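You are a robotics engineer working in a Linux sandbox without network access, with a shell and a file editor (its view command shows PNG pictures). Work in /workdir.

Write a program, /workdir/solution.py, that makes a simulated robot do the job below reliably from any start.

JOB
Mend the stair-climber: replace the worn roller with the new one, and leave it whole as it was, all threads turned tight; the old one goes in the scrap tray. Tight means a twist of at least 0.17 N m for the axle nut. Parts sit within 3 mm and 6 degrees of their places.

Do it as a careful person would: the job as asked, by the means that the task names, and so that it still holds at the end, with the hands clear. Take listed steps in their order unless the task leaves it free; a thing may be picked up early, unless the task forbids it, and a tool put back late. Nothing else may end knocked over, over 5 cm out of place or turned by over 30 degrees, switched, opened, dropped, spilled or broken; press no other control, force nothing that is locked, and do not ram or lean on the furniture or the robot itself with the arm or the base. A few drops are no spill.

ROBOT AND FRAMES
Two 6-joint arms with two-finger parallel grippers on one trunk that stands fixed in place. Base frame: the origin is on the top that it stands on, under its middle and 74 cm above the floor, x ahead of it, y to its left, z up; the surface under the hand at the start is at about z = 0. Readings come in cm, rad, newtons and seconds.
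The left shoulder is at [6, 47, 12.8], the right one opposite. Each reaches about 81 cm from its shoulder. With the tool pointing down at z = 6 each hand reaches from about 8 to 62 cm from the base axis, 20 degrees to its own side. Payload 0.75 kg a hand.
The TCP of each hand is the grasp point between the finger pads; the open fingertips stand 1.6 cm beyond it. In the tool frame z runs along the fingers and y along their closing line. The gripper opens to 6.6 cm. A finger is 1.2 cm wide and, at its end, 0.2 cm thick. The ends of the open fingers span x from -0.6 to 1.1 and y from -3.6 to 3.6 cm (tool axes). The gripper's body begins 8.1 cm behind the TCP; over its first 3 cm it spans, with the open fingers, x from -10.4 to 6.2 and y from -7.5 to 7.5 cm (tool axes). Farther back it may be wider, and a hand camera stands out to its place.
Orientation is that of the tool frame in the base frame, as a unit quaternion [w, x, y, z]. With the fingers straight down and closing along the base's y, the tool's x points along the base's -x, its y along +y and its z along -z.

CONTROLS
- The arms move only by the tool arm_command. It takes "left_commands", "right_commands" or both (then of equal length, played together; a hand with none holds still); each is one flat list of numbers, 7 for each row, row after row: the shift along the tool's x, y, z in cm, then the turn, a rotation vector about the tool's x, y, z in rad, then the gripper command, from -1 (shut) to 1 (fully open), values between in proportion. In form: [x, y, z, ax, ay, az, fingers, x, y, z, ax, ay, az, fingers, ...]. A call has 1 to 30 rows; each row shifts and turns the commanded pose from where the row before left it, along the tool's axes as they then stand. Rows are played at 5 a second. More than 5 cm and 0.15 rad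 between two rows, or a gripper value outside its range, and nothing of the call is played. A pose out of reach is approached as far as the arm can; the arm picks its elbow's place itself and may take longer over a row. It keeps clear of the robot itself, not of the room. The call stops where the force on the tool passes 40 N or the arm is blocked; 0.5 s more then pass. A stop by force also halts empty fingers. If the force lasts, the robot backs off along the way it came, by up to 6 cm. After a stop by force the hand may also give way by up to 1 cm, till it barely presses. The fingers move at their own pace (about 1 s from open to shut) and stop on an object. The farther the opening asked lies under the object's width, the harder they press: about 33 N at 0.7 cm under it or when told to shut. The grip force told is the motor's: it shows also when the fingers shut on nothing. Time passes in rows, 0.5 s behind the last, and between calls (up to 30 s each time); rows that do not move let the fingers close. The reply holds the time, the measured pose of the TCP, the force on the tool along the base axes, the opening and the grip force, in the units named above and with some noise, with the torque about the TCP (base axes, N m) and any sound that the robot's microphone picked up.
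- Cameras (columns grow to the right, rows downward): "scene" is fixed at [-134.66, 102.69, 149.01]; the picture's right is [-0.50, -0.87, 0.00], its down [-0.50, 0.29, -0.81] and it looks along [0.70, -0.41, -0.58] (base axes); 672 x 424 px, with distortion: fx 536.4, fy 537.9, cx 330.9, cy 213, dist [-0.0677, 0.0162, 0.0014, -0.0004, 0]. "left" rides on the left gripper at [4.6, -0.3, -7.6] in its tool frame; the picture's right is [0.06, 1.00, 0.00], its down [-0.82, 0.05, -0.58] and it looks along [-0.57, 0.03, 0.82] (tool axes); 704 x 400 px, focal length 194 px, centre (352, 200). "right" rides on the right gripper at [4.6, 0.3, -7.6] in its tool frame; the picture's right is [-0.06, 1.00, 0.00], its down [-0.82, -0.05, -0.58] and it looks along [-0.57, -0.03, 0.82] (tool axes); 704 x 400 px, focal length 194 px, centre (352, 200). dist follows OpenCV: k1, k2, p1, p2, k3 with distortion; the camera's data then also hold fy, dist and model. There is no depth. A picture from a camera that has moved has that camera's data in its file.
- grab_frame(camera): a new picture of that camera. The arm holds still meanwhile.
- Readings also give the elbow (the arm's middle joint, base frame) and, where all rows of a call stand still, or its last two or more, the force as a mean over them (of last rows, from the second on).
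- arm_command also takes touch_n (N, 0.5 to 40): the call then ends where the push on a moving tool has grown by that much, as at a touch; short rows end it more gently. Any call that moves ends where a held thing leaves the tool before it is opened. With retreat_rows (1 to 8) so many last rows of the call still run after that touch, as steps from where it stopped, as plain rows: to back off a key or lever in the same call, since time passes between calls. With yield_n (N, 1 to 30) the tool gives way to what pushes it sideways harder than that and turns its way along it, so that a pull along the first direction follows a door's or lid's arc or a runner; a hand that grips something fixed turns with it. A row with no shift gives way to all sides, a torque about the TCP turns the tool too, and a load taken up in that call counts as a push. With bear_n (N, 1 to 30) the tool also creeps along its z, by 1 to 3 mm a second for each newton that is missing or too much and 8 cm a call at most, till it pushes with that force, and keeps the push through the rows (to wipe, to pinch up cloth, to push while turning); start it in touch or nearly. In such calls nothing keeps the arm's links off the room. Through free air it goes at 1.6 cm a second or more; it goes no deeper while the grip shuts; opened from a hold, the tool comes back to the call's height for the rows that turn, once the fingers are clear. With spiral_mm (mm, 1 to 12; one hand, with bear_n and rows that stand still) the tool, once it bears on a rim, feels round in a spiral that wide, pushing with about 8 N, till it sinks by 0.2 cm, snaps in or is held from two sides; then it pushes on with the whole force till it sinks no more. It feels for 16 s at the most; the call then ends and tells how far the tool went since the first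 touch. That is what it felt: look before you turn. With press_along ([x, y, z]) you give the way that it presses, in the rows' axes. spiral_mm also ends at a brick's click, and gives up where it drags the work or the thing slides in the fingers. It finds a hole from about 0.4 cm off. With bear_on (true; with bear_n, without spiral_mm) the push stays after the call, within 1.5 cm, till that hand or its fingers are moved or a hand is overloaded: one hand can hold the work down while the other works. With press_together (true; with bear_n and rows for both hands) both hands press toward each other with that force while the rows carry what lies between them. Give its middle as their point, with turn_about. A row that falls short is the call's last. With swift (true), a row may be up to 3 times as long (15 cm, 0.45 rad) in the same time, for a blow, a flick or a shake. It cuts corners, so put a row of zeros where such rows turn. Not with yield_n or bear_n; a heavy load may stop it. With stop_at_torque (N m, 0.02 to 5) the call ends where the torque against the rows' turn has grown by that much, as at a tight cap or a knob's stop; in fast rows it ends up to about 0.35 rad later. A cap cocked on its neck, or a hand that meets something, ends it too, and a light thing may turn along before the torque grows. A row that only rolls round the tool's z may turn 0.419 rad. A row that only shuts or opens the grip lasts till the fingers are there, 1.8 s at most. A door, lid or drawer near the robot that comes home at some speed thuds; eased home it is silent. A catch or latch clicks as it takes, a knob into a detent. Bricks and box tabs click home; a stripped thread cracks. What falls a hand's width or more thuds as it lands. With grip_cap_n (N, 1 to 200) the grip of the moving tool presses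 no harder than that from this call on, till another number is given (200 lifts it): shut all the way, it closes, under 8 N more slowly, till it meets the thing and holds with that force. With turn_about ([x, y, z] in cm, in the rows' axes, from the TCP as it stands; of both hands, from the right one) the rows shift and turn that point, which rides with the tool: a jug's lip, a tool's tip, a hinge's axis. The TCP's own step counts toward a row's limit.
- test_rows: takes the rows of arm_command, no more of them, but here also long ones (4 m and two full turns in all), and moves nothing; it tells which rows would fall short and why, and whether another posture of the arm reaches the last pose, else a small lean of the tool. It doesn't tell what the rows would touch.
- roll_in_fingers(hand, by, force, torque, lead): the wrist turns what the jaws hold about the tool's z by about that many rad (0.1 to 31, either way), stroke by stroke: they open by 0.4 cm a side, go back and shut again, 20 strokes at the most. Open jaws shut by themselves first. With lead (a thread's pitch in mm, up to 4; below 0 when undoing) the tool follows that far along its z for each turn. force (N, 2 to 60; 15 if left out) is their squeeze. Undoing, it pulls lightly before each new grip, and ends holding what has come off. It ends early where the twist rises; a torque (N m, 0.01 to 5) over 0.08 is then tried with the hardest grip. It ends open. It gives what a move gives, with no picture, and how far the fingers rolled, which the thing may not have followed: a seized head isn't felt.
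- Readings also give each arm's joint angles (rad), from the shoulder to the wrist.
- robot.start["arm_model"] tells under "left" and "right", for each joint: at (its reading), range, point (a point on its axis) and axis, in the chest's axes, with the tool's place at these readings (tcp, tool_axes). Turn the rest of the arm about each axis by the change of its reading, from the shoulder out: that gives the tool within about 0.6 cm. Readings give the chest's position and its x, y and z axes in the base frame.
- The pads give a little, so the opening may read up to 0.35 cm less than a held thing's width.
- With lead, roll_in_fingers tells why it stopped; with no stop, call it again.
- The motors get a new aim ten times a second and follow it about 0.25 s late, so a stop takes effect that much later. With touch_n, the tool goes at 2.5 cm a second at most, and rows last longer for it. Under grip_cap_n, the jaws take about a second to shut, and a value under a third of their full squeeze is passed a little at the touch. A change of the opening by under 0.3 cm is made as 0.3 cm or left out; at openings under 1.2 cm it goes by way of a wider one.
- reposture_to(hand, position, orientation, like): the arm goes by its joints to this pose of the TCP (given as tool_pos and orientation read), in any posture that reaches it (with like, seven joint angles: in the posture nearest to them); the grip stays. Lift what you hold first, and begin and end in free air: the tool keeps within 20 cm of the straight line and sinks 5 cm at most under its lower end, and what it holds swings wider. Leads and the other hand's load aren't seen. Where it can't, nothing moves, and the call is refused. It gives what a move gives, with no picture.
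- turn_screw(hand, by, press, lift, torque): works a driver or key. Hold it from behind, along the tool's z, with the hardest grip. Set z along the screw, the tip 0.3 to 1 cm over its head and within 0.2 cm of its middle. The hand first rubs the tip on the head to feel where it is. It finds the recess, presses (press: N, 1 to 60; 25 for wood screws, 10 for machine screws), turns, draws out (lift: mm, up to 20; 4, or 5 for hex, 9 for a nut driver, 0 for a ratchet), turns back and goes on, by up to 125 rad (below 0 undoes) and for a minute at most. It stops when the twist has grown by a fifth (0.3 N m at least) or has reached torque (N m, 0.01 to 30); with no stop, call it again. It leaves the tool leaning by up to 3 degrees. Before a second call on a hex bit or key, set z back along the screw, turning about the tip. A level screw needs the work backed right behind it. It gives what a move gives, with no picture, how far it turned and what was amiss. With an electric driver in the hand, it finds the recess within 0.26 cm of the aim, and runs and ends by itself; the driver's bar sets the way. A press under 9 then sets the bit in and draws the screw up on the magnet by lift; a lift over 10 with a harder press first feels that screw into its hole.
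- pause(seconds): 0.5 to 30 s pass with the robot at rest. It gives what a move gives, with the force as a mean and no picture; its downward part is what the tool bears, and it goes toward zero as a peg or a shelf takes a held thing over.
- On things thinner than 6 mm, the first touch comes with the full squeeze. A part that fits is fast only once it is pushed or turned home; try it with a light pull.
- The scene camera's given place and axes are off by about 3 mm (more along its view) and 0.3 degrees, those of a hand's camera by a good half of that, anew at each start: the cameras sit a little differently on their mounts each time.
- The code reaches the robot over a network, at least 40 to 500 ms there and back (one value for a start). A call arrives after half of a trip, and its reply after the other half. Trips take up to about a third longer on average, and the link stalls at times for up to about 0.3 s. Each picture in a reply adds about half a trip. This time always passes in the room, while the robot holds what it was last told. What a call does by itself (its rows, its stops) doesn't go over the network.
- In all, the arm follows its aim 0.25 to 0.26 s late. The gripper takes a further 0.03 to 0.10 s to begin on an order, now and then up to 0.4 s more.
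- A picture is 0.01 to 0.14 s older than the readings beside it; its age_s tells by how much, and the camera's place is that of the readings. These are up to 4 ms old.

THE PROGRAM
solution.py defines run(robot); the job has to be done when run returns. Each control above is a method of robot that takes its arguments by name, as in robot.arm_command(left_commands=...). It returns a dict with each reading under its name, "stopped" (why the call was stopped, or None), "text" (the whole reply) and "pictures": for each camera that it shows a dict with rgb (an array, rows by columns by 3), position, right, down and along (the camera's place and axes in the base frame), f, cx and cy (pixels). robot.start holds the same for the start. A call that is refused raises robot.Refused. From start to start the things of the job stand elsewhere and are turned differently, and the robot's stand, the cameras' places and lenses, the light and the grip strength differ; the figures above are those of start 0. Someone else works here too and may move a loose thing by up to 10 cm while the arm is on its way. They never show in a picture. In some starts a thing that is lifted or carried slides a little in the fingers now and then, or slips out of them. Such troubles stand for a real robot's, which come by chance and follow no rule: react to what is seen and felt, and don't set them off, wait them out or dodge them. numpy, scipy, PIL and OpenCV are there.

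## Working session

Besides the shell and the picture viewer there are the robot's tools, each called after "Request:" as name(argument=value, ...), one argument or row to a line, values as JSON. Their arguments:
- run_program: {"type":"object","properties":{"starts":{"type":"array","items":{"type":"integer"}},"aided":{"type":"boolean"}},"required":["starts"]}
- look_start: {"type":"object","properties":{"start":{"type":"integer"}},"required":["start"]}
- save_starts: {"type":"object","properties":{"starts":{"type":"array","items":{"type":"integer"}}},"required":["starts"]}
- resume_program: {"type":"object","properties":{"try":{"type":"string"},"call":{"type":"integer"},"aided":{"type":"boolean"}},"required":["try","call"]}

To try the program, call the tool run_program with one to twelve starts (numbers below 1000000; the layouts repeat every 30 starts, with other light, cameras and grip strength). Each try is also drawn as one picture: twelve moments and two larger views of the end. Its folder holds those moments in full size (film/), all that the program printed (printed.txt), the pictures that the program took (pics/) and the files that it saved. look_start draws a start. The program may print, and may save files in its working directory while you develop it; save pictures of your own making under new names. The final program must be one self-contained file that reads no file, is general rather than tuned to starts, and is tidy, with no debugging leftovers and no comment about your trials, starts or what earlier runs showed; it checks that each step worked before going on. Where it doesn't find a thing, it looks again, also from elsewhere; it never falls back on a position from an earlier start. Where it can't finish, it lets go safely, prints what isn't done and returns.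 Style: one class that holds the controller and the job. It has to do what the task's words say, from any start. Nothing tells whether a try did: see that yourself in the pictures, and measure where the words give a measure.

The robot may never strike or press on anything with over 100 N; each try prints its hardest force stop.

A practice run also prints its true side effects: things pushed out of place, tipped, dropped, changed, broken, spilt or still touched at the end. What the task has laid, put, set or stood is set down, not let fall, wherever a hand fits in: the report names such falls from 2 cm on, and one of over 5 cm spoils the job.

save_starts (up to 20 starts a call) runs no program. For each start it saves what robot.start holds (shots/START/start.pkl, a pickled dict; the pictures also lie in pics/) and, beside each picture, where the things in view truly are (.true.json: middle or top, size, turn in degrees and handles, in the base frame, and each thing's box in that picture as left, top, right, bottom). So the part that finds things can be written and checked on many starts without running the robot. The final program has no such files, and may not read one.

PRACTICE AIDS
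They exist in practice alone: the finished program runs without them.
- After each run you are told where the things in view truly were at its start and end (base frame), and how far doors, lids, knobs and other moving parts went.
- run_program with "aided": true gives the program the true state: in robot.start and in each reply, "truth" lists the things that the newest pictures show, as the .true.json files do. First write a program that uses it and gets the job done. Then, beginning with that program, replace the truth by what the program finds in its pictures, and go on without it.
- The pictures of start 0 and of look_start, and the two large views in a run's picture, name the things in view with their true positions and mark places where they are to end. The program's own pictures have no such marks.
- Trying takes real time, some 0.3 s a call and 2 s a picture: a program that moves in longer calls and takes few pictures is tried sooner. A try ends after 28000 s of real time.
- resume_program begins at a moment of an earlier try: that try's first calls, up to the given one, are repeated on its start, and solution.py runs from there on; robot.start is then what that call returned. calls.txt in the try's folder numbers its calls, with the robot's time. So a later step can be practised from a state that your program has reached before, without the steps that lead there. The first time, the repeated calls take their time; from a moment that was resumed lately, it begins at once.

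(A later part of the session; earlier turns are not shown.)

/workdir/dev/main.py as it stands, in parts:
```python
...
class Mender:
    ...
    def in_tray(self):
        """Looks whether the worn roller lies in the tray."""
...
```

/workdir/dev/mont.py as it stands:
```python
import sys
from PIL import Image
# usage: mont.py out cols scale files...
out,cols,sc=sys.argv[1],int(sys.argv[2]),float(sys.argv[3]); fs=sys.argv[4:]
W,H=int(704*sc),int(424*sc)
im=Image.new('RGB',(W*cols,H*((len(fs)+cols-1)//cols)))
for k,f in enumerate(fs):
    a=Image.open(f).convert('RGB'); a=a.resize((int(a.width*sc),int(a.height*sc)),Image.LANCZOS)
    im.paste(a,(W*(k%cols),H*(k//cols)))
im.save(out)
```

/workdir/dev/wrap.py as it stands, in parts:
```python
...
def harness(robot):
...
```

Request:
run_program(
  starts=[0,1,9,16],
  aided=true,
)

```text
start 0: the program crashed; ended at 619 s after 394 calls; force stops 0; side effects: none; picture: runs/018_start0/film.png
truly, at the start (base frame, cm): inner star plate middle [17.8, -10.0, 5.4], turned -90.0 degrees; trolley roller middle [21.7, -10.0, 4.7], turned -90.0 degrees; trolley roller middle [13.9, -5.5, 4.7], turned -90.0 degrees; roller middle [2.6, -14.3, 1.0], turned -66.0 degrees; outer star plate middle [17.8, -10.0, 7.5], turned -90.0 degrees; axle nut middle [21.7, -10.0, 8.0], turned -90.0 degrees; axle nut middle [13.9, -5.5, 8.0], turned -90.0 degrees; hub cap middle [16.5, -10.0, 10.2], turned -90.0 degrees; worn roller middle [13.9, -14.5, 4.7], turned -90.0 degrees; scrap top [19.5, 19.9, 0.4], turned -85.0 degrees; climber leaflet middle [40.4, -21.1, 13.3], turned -85.0 degrees; scrap tray middle [19.5, 19.9, 1.5], turned -85.0 degrees
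truly, at the end (base frame, cm): inner star plate middle [17.8, -10.0, 5.4], turned -89.0 degrees; trolley roller middle [21.7, -9.9, 4.7], turned -89.0 degrees; brass spacer middle [21.6, -10.0, 6.2], turned -89.0 degrees; trolley roller middle [13.8, -5.6, 4.7], turned -89.0 degrees; brass spacer middle [13.8, -5.6, 6.2], turned -87.0 degrees; roller middle [2.6, -14.3, 1.0], turned -66.0 degrees; brass spacer middle [17.7, 2.4, 0.5], turned -72.0 degrees; outer star plate middle [22.0, -28.8, 0.8], turned -113.0 degrees; axle nut middle [25.6, -0.7, 0.8], turned 55.0 degrees; axle nut middle [1.8, -22.5, 0.8], turned 84.0 degrees; axle nut middle [9.7, -27.7, 0.8], turned 90.0 degrees; hub cap middle [9.2, -21.6, 0.9], turned 38.0 degrees; worn roller middle [13.9, -14.6, 4.7], turned -90.0 degrees; scrap top [19.5, 19.9, 0.4], turned -85.0 degrees; scrap tray middle [19.5, 19.9, 1.5], turned -85.0 degrees
worn: stopped in row 8 (right hand): the held thing left the tool; the commanded pose is now the measured one
worn: the hand has not followed
worn: the hand has not followed
Traceback (most recent call last):
  File "solution.py", line 1416, in run
    _run0(harness(robot))
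    ~~~~~^^^^^^^^^^^^^^^^
  File "solution.py", line 1330, in run
    Mender(robot).mend()
    ~~~~~~~~~~~~~~~~~~^^
  File "solution.py", line 1323, in mend
    self.persist(self.take_off, name)
    ~~~~~~~~~~~~^^^^^^^^^^^^^^^^^^^^^
  File "solution.py", line 1313, in persist
    return step(name)
  File "solution.py", line 1395, in traced
    try: r = f0(self, *a, **k)
             ~~^^^^^^^^^^^^^^^
  File "solution.py", line 1269, in take_off
    if name == "worn" and self.in_tray():
                          ~~~~~~~~~~~~^^
  File "solution.py", line 1395, in traced
    try: r = f0(self, *a, **k)
             ~~^^^^^^^^^^^^^^^
  File "solution.py", line 1134, in in_tray
    self.travel(downward(point, yaw))
    ~~~~~~~~~~~^^^^^^^^^^^^^^^^^^^^^^
  File "solution.py", line 313, in travel
    self.move(*above, goal, rest=2)
    ~~~~~~~~~^^^^^^^^^^^^^^^^^^^^^^
  File "solution.py", line 299, in move
    raise RuntimeError("the hand has not followed")
RuntimeError: the hand has not followed

start 1: the program crashed; ended at 627 s after 401 calls; force stops 0; side effects: none; picture: runs/018_start1/film.png
truly, at the start (base frame, cm): inner star plate middle [27.8, -10.0, 5.4], turned -90.0 degrees; trolley roller middle [31.7, -10.0, 4.7], turned -90.0 degrees; brass spacer middle [31.7, -10.0, 6.2], turned -90.0 degrees; trolley roller middle [23.9, -5.5, 4.7], turned -90.0 degrees; roller middle [22.1, -29.3, 1.0], turned 121.0 degrees; outer star plate middle [27.8, -10.0, 7.5], turned -90.0 degrees; hub collar middle [26.5, -10.0, 8.7], turned -90.0 degrees; axle nut middle [31.7, -10.0, 8.0], turned -90.0 degrees; axle nut middle [23.9, -5.5, 8.0], turned -90.0 degrees; axle nut middle [23.9, -14.5, 8.0], turned -90.0 degrees; hub cap middle [26.5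, -10.0, 10.2], turned -90.0 degrees; worn roller middle [23.9, -14.5, 4.7], turned -90.0 degrees; scrap top [14.1, 14.9, 0.4], turned -124.0 degrees; climber leaflet middle [48.9, 3.5, 13.3], turned -82.0 degrees; scrap tray middle [14.1, 14.9, 1.5], turned -124.0 degrees
truly, at the end (base frame, cm): inner star plate middle [27.7, -10.0, 5.4], turned -89.0 degrees; trolley roller middle [31.6, -10.0, 4.7], turned -89.0 degrees; brass spacer middle [31.6, -10.0, 6.2], turned -89.0 degrees; trolley roller middle [23.8, -5.6, 4.7], turned -89.0 degrees; brass spacer middle [23.8, -5.7, 6.2], turned -89.0 degrees; roller middle [22.1, -29.3, 1.0], turned 121.0 degrees; brass spacer middle [39.4, -21.1, 0.5], turned -112.0 degrees; outer star plate middle [9.0, -13.3, 0.8], turned -62.0 degrees; hub collar middle [33.5, -21.6, 0.5], turned -109.0 degrees; axle nut middle [18.0, -20.4, 0.8], turned 69.0 degrees; axle nut middle [26.9, -23.3, 0.8], turned 17.0 degrees; axle nut middle [14.7, -4.3, 0.8], turned 97.0 degrees; hub cap middle [38.9, -15.2, 0.9], turned -47.0 degrees; scrap tray middle [14.1, 14.9, 1.5], turned -124.0 degrees; climber leaflet middle [49.2, 3.5, 13.3], turned -82.0 degrees
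worn: the worn roller is not in the tray
worn: a pose is out of reach
worn: a pose is out of reach
Traceback (most recent call last):
  File "solution.py", line 1416, in run
    _run0(harness(robot))
    ~~~~~^^^^^^^^^^^^^^^^
  File "solution.py", line 1330, in run
    Mender(robot).mend()
    ~~~~~~~~~~~~~~~~~~^^
  File "solution.py", line 1323, in mend
    self.persist(self.take_off, name)
    ~~~~~~~~~~~~^^^^^^^^^^^^^^^^^^^^^
  File "solution.py", line 1313, in persist
    return step(name)
  File "solution.py", line 1395, in traced
    try: r = f0(self, *a, **k)
             ~~^^^^^^^^^^^^^^^
  File "solution.py", line 1274, in take_off
    self.pick(name)
    ~~~~~~~~~^^^^^^
  File "solution.py", line 1050, in pick
    self.grip(name, self.straddle(name, pose, yaw, find))
                    ~~~~~~~~~~~~~^^^^^^^^^^^^^^^^^^^^^^^
  File "solution.py", line 1395, in traced
    try: r = f0(self, *a, **k)
             ~~^^^^^^^^^^^^^^^
  File "solution.py", line 935, in straddle
    self.travel(raised(self.grasp(name, pose, yaw), max(part.height, 1.6) + 0.8))
    ~~~~~~~~~~~^^^^^^^^^^^^^^^^^^^^^^^^^^^^^^^^^^^^^^^^^^^^^^^^^^^^^^^^^^^^^^^^^^
  File "solution.py", line 313, in travel
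    self.move(*above, goal, rest=2)
    ~~~~~~~~~^^^^^^^^^^^^^^^^^^^^^^
  File "solution.py", line 289, in move
    path += self.route(path[-1], goal, pace)
            ~~~~~~~~~~^^^^^^^^^^^^^^^^^^^^^^
  File "solution.py", line 283, in route
    raise RuntimeError("a pose is out of reach")
RuntimeError: a pose is out of reach

start 9: the program crashed; ended at 836 s after 537 calls; force stops 0; side effects: none; picture: runs/018_start9/film.png
truly, at the start (base frame, cm): inner star plate middle [22.8, -5.0, 5.4], turned -90.0 degrees; trolley roller middle [26.7, -5.0, 4.7], turned -90.0 degrees; trolley roller middle [18.9, -0.5, 4.7], turned -90.0 degrees; roller middle [33.0, -3.3, 1.0], turned 33.0 degrees; outer star plate middle [22.8, -5.0, 7.5], turned -90.0 degrees; hub collar middle [21.5, -5.0, 8.7], turned -90.0 degrees; axle nut middle [26.7, -5.0, 8.0], turned -90.0 degrees; axle nut middle [18.9, -0.5, 8.0], turned -90.0 degrees; axle nut middle [18.9, -9.5, 8.0], turned -90.0 degrees; hub cap middle [21.5, -5.0, 10.2], turned -90.0 degrees; worn roller middle [18.9, -9.5, 4.7], turned -90.0 degrees; scrap top [19.1, 26.8, 0.4], turned -67.0 degrees; climber leaflet middle [53.2, -1.3, 13.3], turned -95.0 degrees; scrap tray middle [19.1, 26.8, 1.5], turned -67.0 degrees
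truly, at the end (base frame, cm): inner star plate middle [22.7, -5.0, 5.4], turned -89.0 degrees; trolley roller middle [26.6, -4.9, 4.7], turned -90.0 degrees; brass spacer middle [26.6, -4.9, 6.2], turned -88.0 degrees; trolley roller middle [18.7, -0.6, 4.7], turned -89.0 degrees; brass spacer middle [18.8, -0.7, 6.2], turned -88.0 degrees; roller middle [33.0, -3.3, 1.0], turned 33.0 degrees; brass spacer middle [25.0, -17.8, 0.5], turned -97.0 degrees; outer star plate middle [21.6, -28.8, 0.8], turned -108.0 degrees; hub collar middle [32.8, -12.0, 0.5], turned -79.0 degrees; axle nut middle [18.5, -16.8, 0.8], turned 74.0 degrees; axle nut middle [9.8, 1.3, 0.8], turned 159.0 degrees; axle nut middle [38.3, -9.0, 0.8], turned 62.0 degrees; hub cap middle [13.3, -15.9, 0.9], turned -68.0 degrees; worn roller middle [20.6, 25.3, 1.4], turned -80.0 degrees; scrap top [19.1, 26.8, 0.4], turned -67.0 degrees; scrap tray middle [19.1, 26.8, 1.5], turned -67.0 degrees
nut1: the nut does not come off
worn: the worn roller is not in the tray
worn: the hand has not followed
worn: the hand has not followed
Traceback (most recent call last):
  File "solution.py", line 1416, in run
    _run0(harness(robot))
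    ~~~~~^^^^^^^^^^^^^^^^
  File "solution.py", line 1330, in run
    Mender(robot).mend()
    ~~~~~~~~~~~~~~~~~~^^
  File "solution.py", line 1323, in mend
    self.persist(self.take_off, name)
    ~~~~~~~~~~~~^^^^^^^^^^^^^^^^^^^^^
  File "solution.py", line 1313, in persist
    return step(name)
  File "solution.py", line 1395, in traced
    try: r = f0(self, *a, **k)
             ~~^^^^^^^^^^^^^^^
  File "solution.py", line 1269, in take_off
    if name == "worn" and self.in_tray():
                          ~~~~~~~~~~~~^^
  File "solution.py", line 1395, in traced
    try: r = f0(self, *a, **k)
             ~~^^^^^^^^^^^^^^^
  File "solution.py", line 1134, in in_tray
    self.travel(downward(point, yaw))
    ~~~~~~~~~~~^^^^^^^^^^^^^^^^^^^^^^
  File "solution.py", line 313, in travel
    self.move(*above, goal, rest=2)
    ~~~~~~~~~^^^^^^^^^^^^^^^^^^^^^^
  File "solution.py", line 299, in move
    raise RuntimeError("the hand has not followed")
RuntimeError: the hand has not followed

start 16: the program crashed; ended at 704 s after 407 calls; force stops 0; side effects: none; picture: runs/018_start16/film.png
truly, at the start (base frame, cm): inner star plate middle [17.8, -10.0, 5.4], turned -90.0 degrees; trolley roller middle [21.7, -10.0, 4.7], turned -90.0 degrees; brass spacer middle [21.7, -10.0, 6.2], turned -90.0 degrees; trolley roller middle [13.9, -5.5, 4.7], turned -90.0 degrees; roller middle [23.5, -31.5, 1.0], turned -82.0 degrees; outer star plate middle [17.8, -10.0, 7.5], turned -90.0 degrees; hub collar middle [16.5, -10.0, 8.7], turned -90.0 degrees; axle nut middle [21.7, -10.0, 8.0], turned -90.0 degrees; axle nut middle [13.9, -5.5, 8.0], turned -90.0 degrees; axle nut middle [13.9, -14.5, 8.0], turned -90.0 degrees; hub cap middle [16.5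, -10.0, 10.2], turned -90.0 degrees; worn roller middle [13.9, -14.5, 4.7], turned -90.0 degrees; scrap top [15.0, 20.7, 0.4], turned -78.0 degrees; climber leaflet middle [42.0, 2.1, 13.3], turned -89.0 degrees; scrap tray middle [15.0, 20.7, 1.5], turned -78.0 degrees
truly, at the end (base frame, cm): inner star plate middle [17.7, -10.1, 5.4], turned -89.0 degrees; trolley roller middle [21.6, -10.0, 4.7], turned -90.0 degrees; brass spacer middle [21.6, -10.1, 6.2], turned -89.0 degrees; trolley roller middle [13.8, -5.6, 4.7], turned -90.0 degrees; brass spacer middle [13.8, -5.6, 6.2], turned -90.0 degrees; roller middle [23.5, -31.5, 1.0], turned -82.0 degrees; brass spacer middle [30.0, -20.9, 0.5], turned -58.0 degrees; outer star plate middle [12.3, -27.5, 0.8], turned -88.0 degrees; hub collar middle [4.2, -15.9, 0.5], turned -101.0 degrees; axle nut middle [28.6, -15.0, 0.8], turned 160.0 degrees; axle nut middle [3.5, -9.4, 0.8], turned -68.0 degrees; axle nut middle [28.7, -5.7, 0.8], turned 155.0 degrees; hub cap middle [23.5, -21.5, 0.9], turned -109.0 degrees; worn roller middle [16.1, 17.1, 1.4], turned -67.0 degrees; scrap top [15.0, 20.7, 0.4], turned -78.0 degrees; climber leaflet middle [42.0, 2.1, 13.3], turned -89.0 degrees
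worn: the worn roller is not in the tray
worn: the worn is not to be seen
worn: a pose is out of reach
Traceback (most recent call last):
  File "solution.py", line 1416, in run
    _run0(harness(robot))
    ~~~~~^^^^^^^^^^^^^^^^
  File "solution.py", line 1330, in run
    Mender(robot).mend()
    ~~~~~~~~~~~~~~~~~~^^
  File "solution.py", line 1323, in mend
    self.persist(self.take_off, name)
    ~~~~~~~~~~~~^^^^^^^^^^^^^^^^^^^^^
  File "solution.py", line 1313, in persist
    return step(name)
  File "solution.py", line 1395, in traced
    try: r = f0(self, *a, **k)
             ~~^^^^^^^^^^^^^^^
  File "solution.py", line 1274, in take_off
    self.pick(name)
    ~~~~~~~~~^^^^^^
  File "solution.py", line 1050, in pick
    self.grip(name, self.straddle(name, pose, yaw, find))
                    ~~~~~~~~~~~~~^^^^^^^^^^^^^^^^^^^^^^^
  File "solution.py", line 1395, in traced
    try: r = f0(self, *a, **k)
             ~~^^^^^^^^^^^^^^^
  File "solution.py", line 935, in straddle
    self.travel(raised(self.grasp(name, pose, yaw), max(part.height, 1.6) + 0.8))
    ~~~~~~~~~~~^^^^^^^^^^^^^^^^^^^^^^^^^^^^^^^^^^^^^^^^^^^^^^^^^^^^^^^^^^^^^^^^^^
  File "solution.py", line 313, in travel
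    self.move(*above, goal, rest=2)
    ~~~~~~~~~^^^^^^^^^^^^^^^^^^^^^^
  File "solution.py", line 289, in move
    path += self.route(path[-1], goal, pace)
            ~~~~~~~~~~^^^^^^^^^^^^^^^^^^^^^^
  File "solution.py", line 283, in route
    raise RuntimeError("a pose is out of reach")
RuntimeError: a pose is out of reach
```

```bash
cd /workdir
cut -c1-210 runs/018_start0/log.txt | head -120
```

```text
[3] find_climber (_) -> True 
[5] find_climber (_) -> True 
[19] find_tray ((_,_,_,_)) -> True 
[19] choose_place (plate) -> ([ 21. -28.   0.],0.90) 
[19] survey () -> None 
[19] STATE survey real 40 clock 30.7
[28] straddle (cap,[16.96 -9.91  9.3 ],1.28,_) -> [16.96 -9.91  9.3 ] tip [0.06 0.09 9.7 ] ax [0.  0.2] j6 -0.03 lag [-4  4  9 10 -4 -6] F [-0.7, -0.5, 3.4] Tz -0.01 w 4.29
[29] grip (cap,[16.96 -9.91  9.3 ]) -> None tip [0.03 0.11 9.68] ax [-0.   0.3] j6 -0.03 lag [-5  5  7  9 -1 -4] F [-0.3, 1.6, 9.3] Tz 0.02 w 2.67 PART [-0.1  0.   0. ] [-0.  0.]
[34]   ! arm_command {} ['heard: pop']
[34] pull_cap () -> None tip [-0.    0.16 10.12] ax [0.2 0.7] j6 -0.03 lag [ -7 -37 -13  11  -2  -6] F [-0.9, -2.9, -8.4] Tz 0.05 w 2.67 PART [-0.3  0.5  4.4] [-0.3 -0.5]
[37]   held cap [ 1.2 -0.1 19.5] [-0.3  0.1]
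[37] choose_place (cap) -> ([  9.5 -21.    0. ],3.53) 
[40]   held cap [-5.6 -0.6 28.8] [-16.5   1.6]
[49] touch_down (1.50) -> True tip [ -7.65 -11.64   0.43] ax [-0.6 -2.8] j6 -2.12 lag [  1  28   4  16   0 -13] F [0.3, -7.2, 22.3] Tz -0.04 w 2.67
[54] take_off (cap) -> None 
[54] STATE take_offcap real 106 clock 78.0
[64] straddle (collar,[16.96 -9.91  8.2 ],1.28,_) -> [16.96 -9.92  8.2 ] tip [ 0.01 -0.02  8.31] ax [-0.1 -0.2] j6 -0.03 lag [ 0  0  8 11 -4 -3] F [1.2, 1.3, 3.5] Tz -0.08 w 4.47
[65] grip (collar,[16.96 -9.92  8.2 ]) -> None tip [ 0.   -0.03  8.29] ax [-0.1 -0.2] j6 -0.03 lag [-1 -1  8 12 -4 -4] F [0.9, -1.1, 6.2] Tz -0.01 w 2.79 PART [ 0.1 -0.  -0. ] [-0. -0.]
[68]   held collar [-0.1  0.1 15.5] [0.8 0.7]
[68] choose_place (collar) -> ([ 27.5 -17.5   0. ],1.46) 
[71]   held collar [-0.1  0.1 15.3] [1.2 1.1]
[78] touch_down (1.50) -> True tip [10.37 -7.73  0.09] ax [-0.3 -0.4] j6 -0.56 lag [-4 22  5 11 -1 -8] F [-5.4, -5.7, 10.2] Tz -0.05 w 2.79
[83] take_off (collar) -> None 
[83] STATE take_offcollar real 156 clock 117.3
[83] stroke_range ([22.18 -9.85  9.4 ]) -> (-2.85,0.45) 
[95] straddle (nut0,[22.18 -9.85  7.35],1.16,_) -> [22.13 -9.92  7.35] tip [ 5.2  -0.    7.82] ax [0.3 0.3] j6 -0.04 lag [-6  0  7 11 -4 -2] F [-1.6, 0.1, 3.2] Tz 0.03 w 3.9
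[143] grip (nut0,[22.13 -9.92  7.8 ]) -> None tip [5.23 0.08 7.9 ] ax [0.2 0.6] j6 -2.84 lag [-5 -7  7 11 -2 -8] F [0.0, 0.3, 2.2] Tz -0.04 w 2.37 PART [-0.1  0.1  6. ] [0. 0.]
[145]   held nut0 [ 0.7  0.1 16.7] [ 0.8 -0.3]
[145] unscrew (nut0,[22.13 -9.92  7.35],-2.85,0.45) -> None tip [ 5.18 -0.05  8.21] ax [0.4 1.4] j6 -2.84 lag [ -5 -31   5  10   2  -7] F [4.2, 11.3, -0.8] Tz -0.02 w 2.37 PART [0.4 0.3 9.4] [-0.  -0.6]
[148]   held nut0 [ 0.8  0.2 16.6] [ 1.1 -0.4]
[148] choose_place (nut0) -> ([26.  -0.5  0. ],1.95) 
[151]   held nut0 [ 0.7  0.  16.7] [ 1.3 -0.1]
[158] touch_down (1.50) -> True tip [9.15 9.28 0.07] ax [-0.3 -0.6] j6 -0.82 lag [-3 14  8 14 -4 -6] F [-3.6, -6.3, 8.1] Tz -0.04 w 2.37
[163] take_off (nut0) -> None 
[163] STATE take_offnut0 real 390 clock 244.4
[163] stroke_range ([14.3  -5.54  9.4 ]) -> (-2.85,2.85) 
[174] straddle (nut1,[14.3  -5.54  7.35],1.37,_) -> [14.33 -5.57  7.35] tip [-2.58  4.35  7.61] ax [-0.2 -0.6] j6 -0.04 lag [ -5  -1   3  18  -1 -10] F [-1.3, -7.2, 0.1] Tz 0.03 w 3.87
[206] grip (nut1,[14.33 -5.57  7.8 ]) -> None tip [-2.55  4.58  7.8 ] ax [-0.2  0. ] j6 -2.85 lag [-5 -5  1 14  6 -3] F [1.2, 4.0, 3.2] Tz 0.0 w 2.31 PART [-0.5  0.3  6. ] [-0. -0.]
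[208]   held nut1 [ 0.8 -0.1 16.4] [ 0.2 -0.1]
[215] grip (nut1,[14.33 -5.57  7.8 ]) -> None tip [-2.49  4.49  8.1 ] ax [-0.2  0.5] j6 -2.84 lag [ -7  -9   3  17   1 -12] F [1.5, 2.8, 2.1] Tz -0.03 w 2.31 PART [ 0.1 -0.6  6. ] [ 0. -0.]
[217]   held nut1 [-0.4 -0.1 18.9] [ 0.5 -0.3]
[217] unscrew (nut1,[14.33 -5.57  7.35],-2.85,2.85) -> None tip [-2.5   4.49  8.29] ax [-0.2  0.4] j6 -2.84 lag [ -6 -33   3  16   1  -9] F [1.9, 7.8, -2.6] Tz 0.01 w 2.31 PART [-0.1 -0.3  8. ] [0.2 0.1]
[220]   held nut1 [-0.4 -0.2 18.9] [ 0.6 -0.1]
[220] choose_place (nut1) -> ([  2.  -22.5   0. ],1.73) 
[223]   held nut1 [ 0.3 -0.2 20.2] [ 0.8 -0.2]
[230] touch_down (1.50) -> True tip [-15.02 -12.46   0.67] ax [-0.  -0.2] j6 -0.04 lag [ 1 28  3 24  5 -7] F [2.8, -7.1, 21.0] Tz -0.02 w 2.31
[235] take_off (nut1) -> None 
[235] STATE take_offnut1 real 552 clock 368.9
[235] stroke_range ([ 14.46 -14.49   9.4 ]) -> (-2.85,2.85) 
[245] straddle (nut2,[ 14.46 -14.49   7.35],1.32,_) -> [ 14.37 -14.52   7.35] tip [-2.58 -4.52  7.93] ax [0.3 0.1] j6 -0.02 lag [-8  7  5 15  2 -8] F [-0.6, -0.6, 4.7] Tz -0.03 w 3.81
[277] grip (nut2,[ 14.37 -14.52   7.8 ]) -> None tip [-2.51 -4.58  7.95] ax [0.5 0.1] j6 -2.83 lag [ -6  -7  -2  20   8 -17] F [1.1, 2.0, -0.7] Tz -0.02 w 2.34 PART [ 0.7 -0.5  6. ] [ 0. -0.]
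[279]   held nut2 [ 0.5 -0.1 17.9] [0.6 0.3]
[279] unscrew (nut2,[ 14.37 -14.52   7.35],-2.85,2.85) -> None tip [-2.58 -4.47  8.74] ax [0.3 0.4] j6 -2.84 lag [ -7 -25  -2  17   6  -7] F [1.6, 6.8, -2.3] Tz 0.0 w 2.34 PART [ 0.2  1.2 13.5] [ 0.2 -0.1]
[282]   held nut2 [ 0.4 -0.2 18.3] [0.6 0.2]
[282] choose_place (nut2) -> ([ 10.  -27.5   0. ],1.37) 
[285]   held nut2 [-0.  -0.2 18.7] [ 0.8 -0. ]
[292] touch_down (1.50) -> True tip [ -6.94 -17.64   0.37] ax [-0.2 -1.2] j6 -0.03 lag [ -2  29   7  24   2 -19] F [-1.3, -12.3, 24.5] Tz -0.13 w 2.34
[297] take_off (nut2) -> None 
[297] STATE take_offnut2 real 697 clock 477.4
[307] straddle (plate,[16.87 -9.99  6.7 ],1.28,_) -> [ 16.85 -10.02   6.7 ] tip [-0.11  0.19  7.43] ax [0.3 0.3] j6 -0.03 lag [-2  3  9 11 -3  2] F [1.3, 0.7, 3.5] Tz 0.01 w 4.83
[308] grip (plate,[ 16.85 -10.02   6.7 ]) -> None tip [-0.05  0.16  7.35] ax [0.4 0.2] j6 -0.03 lag [-2  3  7 14  1  0] F [1.6, -0.5, 5.6] Tz 0.03 w 3.18 PART [-0.4  0.1 -0. ] [ 0. -0.] yaw 0.0
[311]   held plate [ 1.2  0.1 22.3] [ 0.1 -0.4]
[311] choose_place (plate) -> ([ 21.5 -28.    0. ],0.89) 
[314]   held plate [ 1.2  0.1 22.3] [ 0.3 -0.1]
[321] touch_down (1.50) -> True tip [  4.32 -18.16   0.67] ax [-0.2 -0.6] j6 -0.02 lag [ 0 29  9  9  6  0] F [-6.6, -5.9, 20.4] Tz 0.0 w 3.18
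[326] take_off (plate) -> None 
[326] STATE take_offplate real 730 clock 515.8
[336] straddle (spacer,[ 14.31 -14.58   5.7 ],1.05,_) -> [ 14.34 -14.61   5.7 ] tip [-2.54 -4.58  6.  ] ax [-0.3 -0.3] j6 0.22 lag [ 1  4  5 12  2  7] F [0.9, 2.1, 3.5] Tz 0.01 w 3.6
[337] grip (spacer,[ 14.34 -14.61   5.7 ]) -> None tip [-2.48 -4.61  5.98] ax [ 0.1 -0.4] j6 0.24 lag [ -2   4   5  21   3 -11] F [-0.9, -4.8, 1.6] Tz 0.03 w 1.98 PART [ 0.9 -0.6  0. ] [0. 0.]
[340]   held spacer [ 0.4 -0.  18.7] [ 0.3 -0. ]
[340] choose_place (spacer) -> ([18.   2.5  0. ],1.33) 
[343]   held spacer [ 0.1 -0.1 19.1] [0.4 0.1]
[350] touch_down (1.50) -> True tip [ 1.18 12.39  0.25] ax [-0.2 -0.6] j6 -0.03 lag [ 0 14 11 15 -4  1] F [-1.1, -7.1, 12.4] Tz -0.01 w 1.98
[355] take_off (spacer) -> None 
[355] STATE take_offspacer real 763 clock 553.4
[364] straddle (worn,[ 14.38 -14.64   3.7 ],1.07,_) -> [ 14.43 -14.65   3.7 ] tip [-2.53 -4.65  4.22] ax [-0.3 -0.6] j6 0.21 lag [-2  5  1 18  4 -6] F [-1.1, -3.9, 2.0] Tz -0.02 w 6.57
[365] grip (worn,[ 14.43 -14.65   3.7 ]) -> None tip [-2.54 -4.65  4.14] ax [-0.1 -0.7] j6 0.21 lag [ -4   3   1  21   4 -10] F [-0.3, -3.3, 3.6] Tz -0.01 w 5.4 PART [-0.1  0.1 -0. ] [-0. -0.]
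[366]   ! arm_command {} ['stopped in row 8 (right hand): the held thing left the tool; the commanded pose is now the measured one']
[366]   X take_off (worn) RuntimeError('stopped in row 8 (right hand): the held thing left the tool; the commanded pose is now the measured one')
[369] recover () -> None 
[372] find_tray ((_)) -> True 
[374] find_tray ((_)) -> True 
[376] find_tray ((_)) -> True 
[376] in_tray () -> False 
[379] locate (worn) -> None 
[382]   X straddle (worn,[ 33.97 -14.37   0.01],0.34,_) LookupError()
[390] locate (worn) -> None 
[392]   X straddle (worn,[ 0.34 -3.22 -0.  ],1.43,_) RuntimeError('the hand has not followed')
[392]   X take_off (worn) RuntimeError('the hand has not followed')
[392] recover () -> None 
[394]   X in_tray () RuntimeError('the hand has not followed')
[394]   X take_off (worn) RuntimeError('the hand has not followed')
```

```bash
cd /workdir && tail -22 runs/018_start0/raw.txt | cut -c1-230; for s in 1 9 16; do echo == $s; grep -n "STATE take_offspacer" -A28 runs/018_start$s/log.txt | cut -c1-200; done
```

```text
[369] 574.0 move<rise<recover tip [-2.69 -4.58 13.12] ax [-0.6 -1.1] j6 0.21 lag [ -3 -28 -15  13  12  -1] F [0.3, 0.8, -6.2] Tz 0.01 w 1.2
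[370] 575.7 jaws<in_tray<take_off tip [-2.68 -4.48 13.36] ax [-0.6 -1. ] j6 0.21 lag [ -3 -27  -8  12   7  -1] F [0.7, 0.7, -5.4] Tz 0.03 w 6.6
[371] 578.4 move<travel<in_tray tip [-3.88 13.86 16.89] ax [ 0.3 -0.4] j6 0.03 lag [ -3  12 -37  14  25   3] F [-2.3, -18.0, -5.7] Tz 0.0 w 6.6
[372]    fit fit_tray 0.97 108 d [-2.  -1.7 -5.2] [-0.2  0.   0.2]
[373] 582.4 move<travel<in_tray tip [-2.07  8.19 19.82] ax [-0.5 -0.7] j6 1.54 lag [-10 -37  -5  13   6   5] F [3.7, 17.0, 5.8] Tz 0.03 w 6.6
[374]    fit fit_tray 0.91 188 d [-0.5 -1.2 -6.2] [-0.1  0.1 -0. ]
[375] 587.6 move<travel<in_tray tip [ 3.33 11.91 17.62] ax [ 0.3 -0.2] j6 -0.94 lag [-8 -3 -7 14  4  0] F [-5.7, -17.1, -6.8] Tz -0.02 w 6.6
[376]    fit fit_tray 0.74 64 d [25.2 -0.  -1.2] [-0.  -0.  -5.3]
[377] 589.0 jaws<locate<take_off tip [ 3.34 11.92 17.64] ax [ 0.3 -0.2] j6 -0.94 lag [-7 -3 -6 14  3  0] F [-4.4, -14.6, -5.2] Tz -0.05 w 6.6
[378] 591.7 move<travel<locate tip [-2.74 -4.63 18.42] ax [-0.3  0.1] j6 -0.03 lag [ -4 -30  -1  14   1   2] F [3.3, 10.5, 2.9] Tz 0.03 w 6.6
[380] 593.2 jaws<straddle<pick tip [-2.77 -4.65 18.43] ax [-0.3  0.2] j6 -0.03 lag [ -4 -28  -3  14   3   3] F [2.5, 8.7, 1.9] Tz 0.04 w 6.6
[381] 597.1 move<travel<straddle tip [17.58 -4.29  3.8 ] ax [0.8 0.7] j6 0.49 lag [-5  6  8 11  6  5] F [-2.6, -0.3, 8.7] Tz 0.01 w 6.6
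[382]    fit fit_loose 0.09 13 d [-4.2  0.1 -0. ] [ 0.  -0.  -1.1]
[383] 598.4 jaws<locate<pick tip [17.57 -4.3   3.78] ax [0.8 0.7] j6 0.49 lag [-5  6  7 11  6  5] F [-2.1, -0.7, 7.9] Tz 0.04 w 6.6
[384] 600.1 move<rise<travel tip [17.64 -4.28 12.85] ax [0.3 0.5] j6 0.49 lag [ -2 -38 -12   7  17   5] F [1.0, 1.0, -6.4] Tz 0.03 w 6.6
[385] 602.8 move<travel<locate tip [ 3.07  0.86 24.43] ax [ 0.  -0.5] j6 0.18 lag [ -2 -29  -7  10   3   4] F [2.5, 5.0, -2.5] Tz -0.03 w 6.6
[387] 606.0 move<travel<locate tip [  1.67 -12.15  24.35] ax [-0.2  0.7] j6 1.06 lag [-10 -13 -10   9   9   7] F [3.9, 8.7, 5.1] Tz 0.0 w 6.6
[389] 612.5 move<travel<locate tip [-1.98 -8.13 24.21] ax [ 0.3 -0.5] j6 -1.77 lag [ -6   8 -22  13  11   0] F [-2.0, -8.1, -5.0] Tz -0.03 w 6.6
[391] 614.0 jaws<straddle<pick tip [-1.97 -8.11 24.25] ax [ 0.3 -0.4] j6 -1.76 lag [ -7   9 -21  13  12  -1] F [-1.6, -6.5, -4.1] Tz 0.0 w 6.6
[392] 617.1 move<travel<straddle tip [-15.3    5.62  13.98] ax [-0.  -0.3] j6 0.08 lag [  21  161  137   16 -295  161] F [1.1, -11.2, -2.2] Tz 0.04 w 6.6
[393] 618.2 jaws<in_tray<take_off tip [-15.3    5.64  13.99] ax [-0.  -0.3] j6 0.08 lag [  21  160  138   16 -295  161] F [0.9, -9.9, -1.4] Tz 0.02 w 6.6
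[394] 619.1 move<travel<in_tray tip [-15.31   5.67  14.  ] ax [-0.  -0.2] j6 0.08 lag [-250  357 -689   15  330  -43] F [1.5, -8.6, -1.6] Tz 0.01 w 6.6
== 1
79:[343] STATE take_offspacer real 778 clock 534.1
80-[353] straddle (worn,[ 24.01 -15.06   3.7 ],1.06,_) -> [ 24.04 -15.09   3.7 ] tip [-2.47 -4.62  4.21] ax [-0.1 -0.2] j6 -0.02 lag [ 4 13  6 -1 -3  3] F [2.7, 1.4, 5.2] Tz 0.02 w 6.56
81-[354] grip (worn,[ 24.04 -15.09   3.7 ]) -> None tip [-2.51 -4.62  4.17] ax [ 0.2 -0.5] j6 -0.01 lag [-1 13  5  8 -2 -8] F [-0.4, -2.8, 4.1] Tz 0.0 w 5.4 PART [-0.  0. -0.] [0. 0.]
82-[357]   held worn [ 0.7  0.1 21.5] [ 0.4 -0.3]
83-[357] tray_poses () -> ([13.04 11.5  15.  ],[13.16 12.54  7.5 ],[13.21 12.89  3.  ]) 
84-[361]   held worn [ 0.6  0.1 21.6] [ 0.6 -0.1]
85-[368] touch_down (1.50) -> True tip [-13.59  22.87   1.08] ax [1.  9.2] j6 -0.02 lag [ -5  -3  16  14 -12  -6] F [-1.9, -10.5, 4.7] Tz 0.0 w 5.4
86-[371] scrap () -> None 
87-[375] find_tray ((_)) -> True 
88-[377] find_tray ((_)) -> True 
89-[379] find_tray ((_)) -> True 
90-[379] in_tray () -> False 
91-[379]   X take_off (worn) RuntimeError('the worn roller is not in the tray')
92-[379] recover () -> None 
93-[382] find_tray ((_)) -> True 
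94-[384] find_tray ((_)) -> True 
95-[386] find_tray ((_)) -> True 
96-[386] in_tray () -> False 
97-[389] locate (worn) -> None 
98-[390]   X straddle (worn,[42.29 11.4   0.01],2.06,_) RuntimeError('a pose is out of reach')
99-[390]   X take_off (worn) RuntimeError('a pose is out of reach')
100-[390] recover () -> None 
101-[393] find_tray ((_)) -> True 
102-[395] find_tray ((_)) -> True 
103-[397] find_tray ((_)) -> True 
104-[397] in_tray () -> False 
105-[400] locate (worn) -> None 
106-[401]   X straddle (worn,[42.31 11.42  0.01],2.06,_) RuntimeError('a pose is out of reach')
107-[401]   X take_off (worn) RuntimeError('a pose is out of reach')
== 9
104:[466] STATE take_offspacer real 1089 clock 718.1
105-[476] straddle (worn,[19.45 -9.93  3.7 ],1.05,_) -> [19.49 -9.95  3.7 ] tip [-2.47 -4.57  4.13] ax [-0.4 -0.9] j6 0.18 lag [ 4 14 -8  9 10 11] F [0.9, 0.0, 3.8] Tz -0.02 w 6.58
106-[477] grip (worn,[19.49 -9.95  3.7 ]) -> None tip [-2.47 -4.55  4.09] ax [-0.1 -0.9] j6 0.18 lag [ 2 14 -9 12 14  8] F [3.1, 4.0, 8.9] Tz 0.01 w 5.41 PART [ 0.6 -0.3  0. ] [ 0. -0.]
107-[480]   held worn [ 0.9  0.  20.6] [1.  0.2]
108-[480] tray_poses () -> ([20.05 18.27 15.  ],[20.94 22.37  8.23],[21.23 23.73  3.73]) 
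109-[484]   held worn [ 0.7  0.1 21.2] [ 1.4 -0.1]
110-[488]   held worn [ 0.8  0.1 21.1] [ 1.2 -0.2]
111-[488] find_tray ((_)) -> True 
112-[488] locate_tray () -> None 
113-[488] tray_poses () -> ([19.4  18.35 15.  ],[20.24 22.45  8.28],[20.52 23.82  3.78]) 
114-[491]   held worn [ 0.7  0.1 21.2] [ 1.4 -0.2]
115-[499] touch_down (1.50) -> True tip [-1.4  29.83  2.06] ax [ 7.2 35.9] j6 0.00 lag [ -2  27 -52   5  35  18] F [-2.5, -12.3, 3.3] Tz 0.04 w 5.41
116-[502] scrap () -> None 
117-[506] find_tray ((_)) -> True 
118-[508] find_tray ((_)) -> True 
119-[510] find_tray ((_)) -> False 
120-[510] in_tray () -> False 
121-[510]   X take_off (worn) RuntimeError('the worn roller is not in the tray')
122-[510] recover () -> None 
123-[513] find_tray ((_)) -> True 
124-[515] find_tray ((_)) -> True 
125-[517] find_tray ((_)) -> False 
126-[517] in_tray () -> False 
127-[522] locate (worn) -> None 
128-[525]   X straddle (worn,[ 50.21 -13.14   0.  ],1.18,_) LookupError()
129-[533] locate (worn) -> None 
130-[535]   X straddle (worn,[-3.09  0.02  0.01],1.76,_) RuntimeError('the hand has not followed')
131-[535]   X take_off (worn) RuntimeError('the hand has not followed')
132-[535] recover () -> None 
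== 16
75:[332] STATE take_offspacer real 749 clock 557.4
76-[342] straddle (worn,[ 14.18 -14.39   3.7 ],1.07,_) -> [ 14.23 -14.43   3.7 ] tip [-2.61 -4.61  4.2 ] ax [-0.4 -0.4] j6 0.29 lag [ 3  6  1 19  0 -3] F [-0.4, -1.6, 1.6] Tz 0.03 w 6.59
77-[343] grip (worn,[ 14.23 -14.43   3.7 ]) -> None tip [-2.63 -4.6   4.18] ax [-0.3 -0.3] j6 0.29 lag [ 2  6  0 19  2 -2] F [1.5, 1.6, 7.5] Tz 0.01 w 5.36 PART [-1.   0.6  0. ] [0. 0.]
78-[346]   held worn [-0.7 -0.  21.6] [0.7 0.3]
79-[346] tray_poses () -> ([15.47 15.   15.  ],[15.79 17.07  7.82],[15.89 17.76  3.32]) 
80-[350]   held worn [-0.8  0.1 22. ] [0.9 0.1]
81-[354] touch_down (1.50) -> True tip [-0.58 27.24  1.72] ax [ 2.8 18.7] j6 0.05 lag [-5  1  6 18 -6 -2] F [-4.2, -19.1, 1.9] Tz -0.03 w 5.36
82-[357] scrap () -> None 
83-[360] find_tray ((_)) -> True 
84-[362] find_tray ((_)) -> True 
85-[364] find_tray ((_)) -> True 
86-[364] in_tray () -> False 
87-[364]   X take_off (worn) RuntimeError('the worn roller is not in the tray')
88-[364] recover () -> None 
89-[367] find_tray ((_)) -> True 
90-[369] find_tray ((_)) -> True 
91-[371] find_tray ((_)) -> True 
92-[371] in_tray () -> False 
93-[386]   X locate (worn) RuntimeError('the worn is not to be seen')
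94-[386]   X take_off (worn) RuntimeError('the worn is not to be seen')
95-[386] recover () -> None 
96-[389] find_tray ((_)) -> True 
97-[391] find_tray ((_)) -> True 
98-[393] find_tray ((_)) -> True 
99-[393] in_tray () -> False 
100-[406] locate (worn) -> None 
101-[407]   X straddle (worn,[34.78 21.58  0.02],0.65,_) RuntimeError('a pose is out of reach')
102-[407]   X take_off (worn) RuntimeError('a pose is out of reach')
```

```bash
cd /workdir && python dev/mont.py m.png 3 0.75 runs/018_start1/v/{0361,0375,0377}.png runs/018_start9/v/{0491,0506,0508}.png runs/018_start16/v/{0350,0360,0362}.png runs/018_start0/v/{0037,0040,0054}.png; ls runs/018_start1/v | tail -24 | grep png | tr '\n' ' '; sed -n 1,200p runs/018_start0/raw.txt | awk -F'[][]' '$2>=37 && $2<=54' | cut -c1-200
```

```text
0361.png 0375.png 0377.png 0379.png 0382.png 0384.png 0386.png 0389.png 0393.png 0395.png 0397.png 0400.png [37]    fit look_in_hand 0.92 48 d [ 0.1 -0.1  0.4] [-0.1 -0.  -0.1]
[37]    fit sight 0.90 315 d [-0.1 -0.2 -0.4] [ 0.2 -0.1  0. ]
[38] 54.8 move<rise<travel tip [ 0.08  0.15 13.16] ax [ 0.1 -0.2] j6 -0.03 lag [ -6 -31  -4  13   0  -5] F [0.3, 1.1, -5.7] Tz 0.0 w 2.67 PART [ 0.6  0.3 35.1] [-0.1  0.6]
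[39] 60.4 move<travel<park tip [ -7.53 -11.14   5.34] ax [0.1 0.1] j6 -2.12 lag [ -4  11   0  15   1 -10] F [-0.4, 0.3, 4.1] Tz -0.01 w 2.67
[40]    fit look_in_hand 0.48 25 d [ 0. -0.  0.] [ 0. -0.  0.]
[40]    fit look_in_hand 0.77 44 d [-6.5 -2.1 -9.4] [  7.1 -14.9   3.7]
[41] 62.6 move<glide<park tip [ -7.5  -10.98   2.68] ax [0.2 0.1] j6 -2.12 lag [ -6  11   4  19  -1 -12] F [-0.6, 1.0, 4.8] Tz -0.02 w 2.67
[42] 63.7 glide<park<take_off tip [ -7.44 -11.05   2.15] ax [ 0.  -0.4] j6 -2.13 lag [ -3   6   8  21  -6 -12] F [-1.6, -0.8, 5.4] Tz 0.05 w 2.67
[43] 64.8 glide<park<take_off tip [ -7.48 -11.02   1.87] ax [-0.   0.2] j6 -2.13 lag [  0   7   6  20  -3 -10] F [-0.1, 1.1, 4.5] Tz 0.04 w 2.67
[44] 65.8 glide<park<take_off tip [ -7.49 -11.01   1.8 ] ax [0.  0.3] j6 -2.13 lag [ 2 10  4 19  2 -7] F [1.1, 0.5, 4.4] Tz 0.05 w 2.67
[45] 67.3 heave<touch_down<park tip [ -7.55 -11.21   1.37] ax [-0.  -0.7] j6 -2.12 lag [ -1   8   3  21   2 -14] F [1.4, -2.0, 3.5] Tz 0.0 w 2.67
[46] 68.8 heave<touch_down<park tip [ -7.61 -11.39   0.98] ax [-0.2 -1.5] j6 -2.13 lag [ -1   9   2  20   2 -10] F [-1.7, -2.0, 2.9] Tz 0.04 w 2.67
[47] 70.3 heave<touch_down<park tip [ -7.62 -11.62   0.51] ax [-0.5 -2.4] j6 -2.13 lag [ 1  7  0 17  4 -4] F [-0.1, -1.6, 3.0] Tz 0.01 w 2.67
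[48] 71.8 heave<touch_down<park tip [ -7.64 -11.63   0.46] ax [-0.5 -2.7] j6 -2.12 lag [  1  19   4  16   0 -12] F [0.2, -7.2, 12.5] Tz 0.01 w 2.67
[49] 73.3 heave<touch_down<park tip [ -7.65 -11.64   0.43] ax [-0.6 -2.8] j6 -2.12 lag [  1  28   4  16   0 -13] F [0.3, -7.2, 22.3] Tz -0.04 w 2.67
[50] 74.2 relax<let_go<park tip [ -7.52 -11.63   0.41] ax [-0.3 -2.8] j6 -2.12 lag [ -6  -6  -4  15   4 -11] F [-0.7, -2.3, -1.6] Tz 0.0 w 2.67
[51] 75.4 jaws<let_go<park tip [ -7.46 -11.65   0.43] ax [-0.2 -2.8] j6 -2.12 lag [ -4  -5  -4  16   4 -10] F [-1.0, 0.3, -0.4] Tz 0.06 w 3.96
[52] 77.2 move<rise<park tip [ -7.37 -11.59   4.31] ax [-0.3 -2.7] j6 -2.12 lag [ -1 -21  -9  16   8  -5] F [0.9, 0.7, -6.7] Tz 0.05 w 3.96
[53] 78.0 snap<snap<park tip [ -7.37 -11.57   4.34] ax [-0.3 -2.7] j6 -2.12 lag [ -1 -21  -8  16   7  -5] F [1.2, 1.1, -6.4] Tz 0.06 w 3.96
[54]    fit fit_loose 0.56 29 d [ 4.2  0.6 -0. ] [-0.   0.  -1.9]
```

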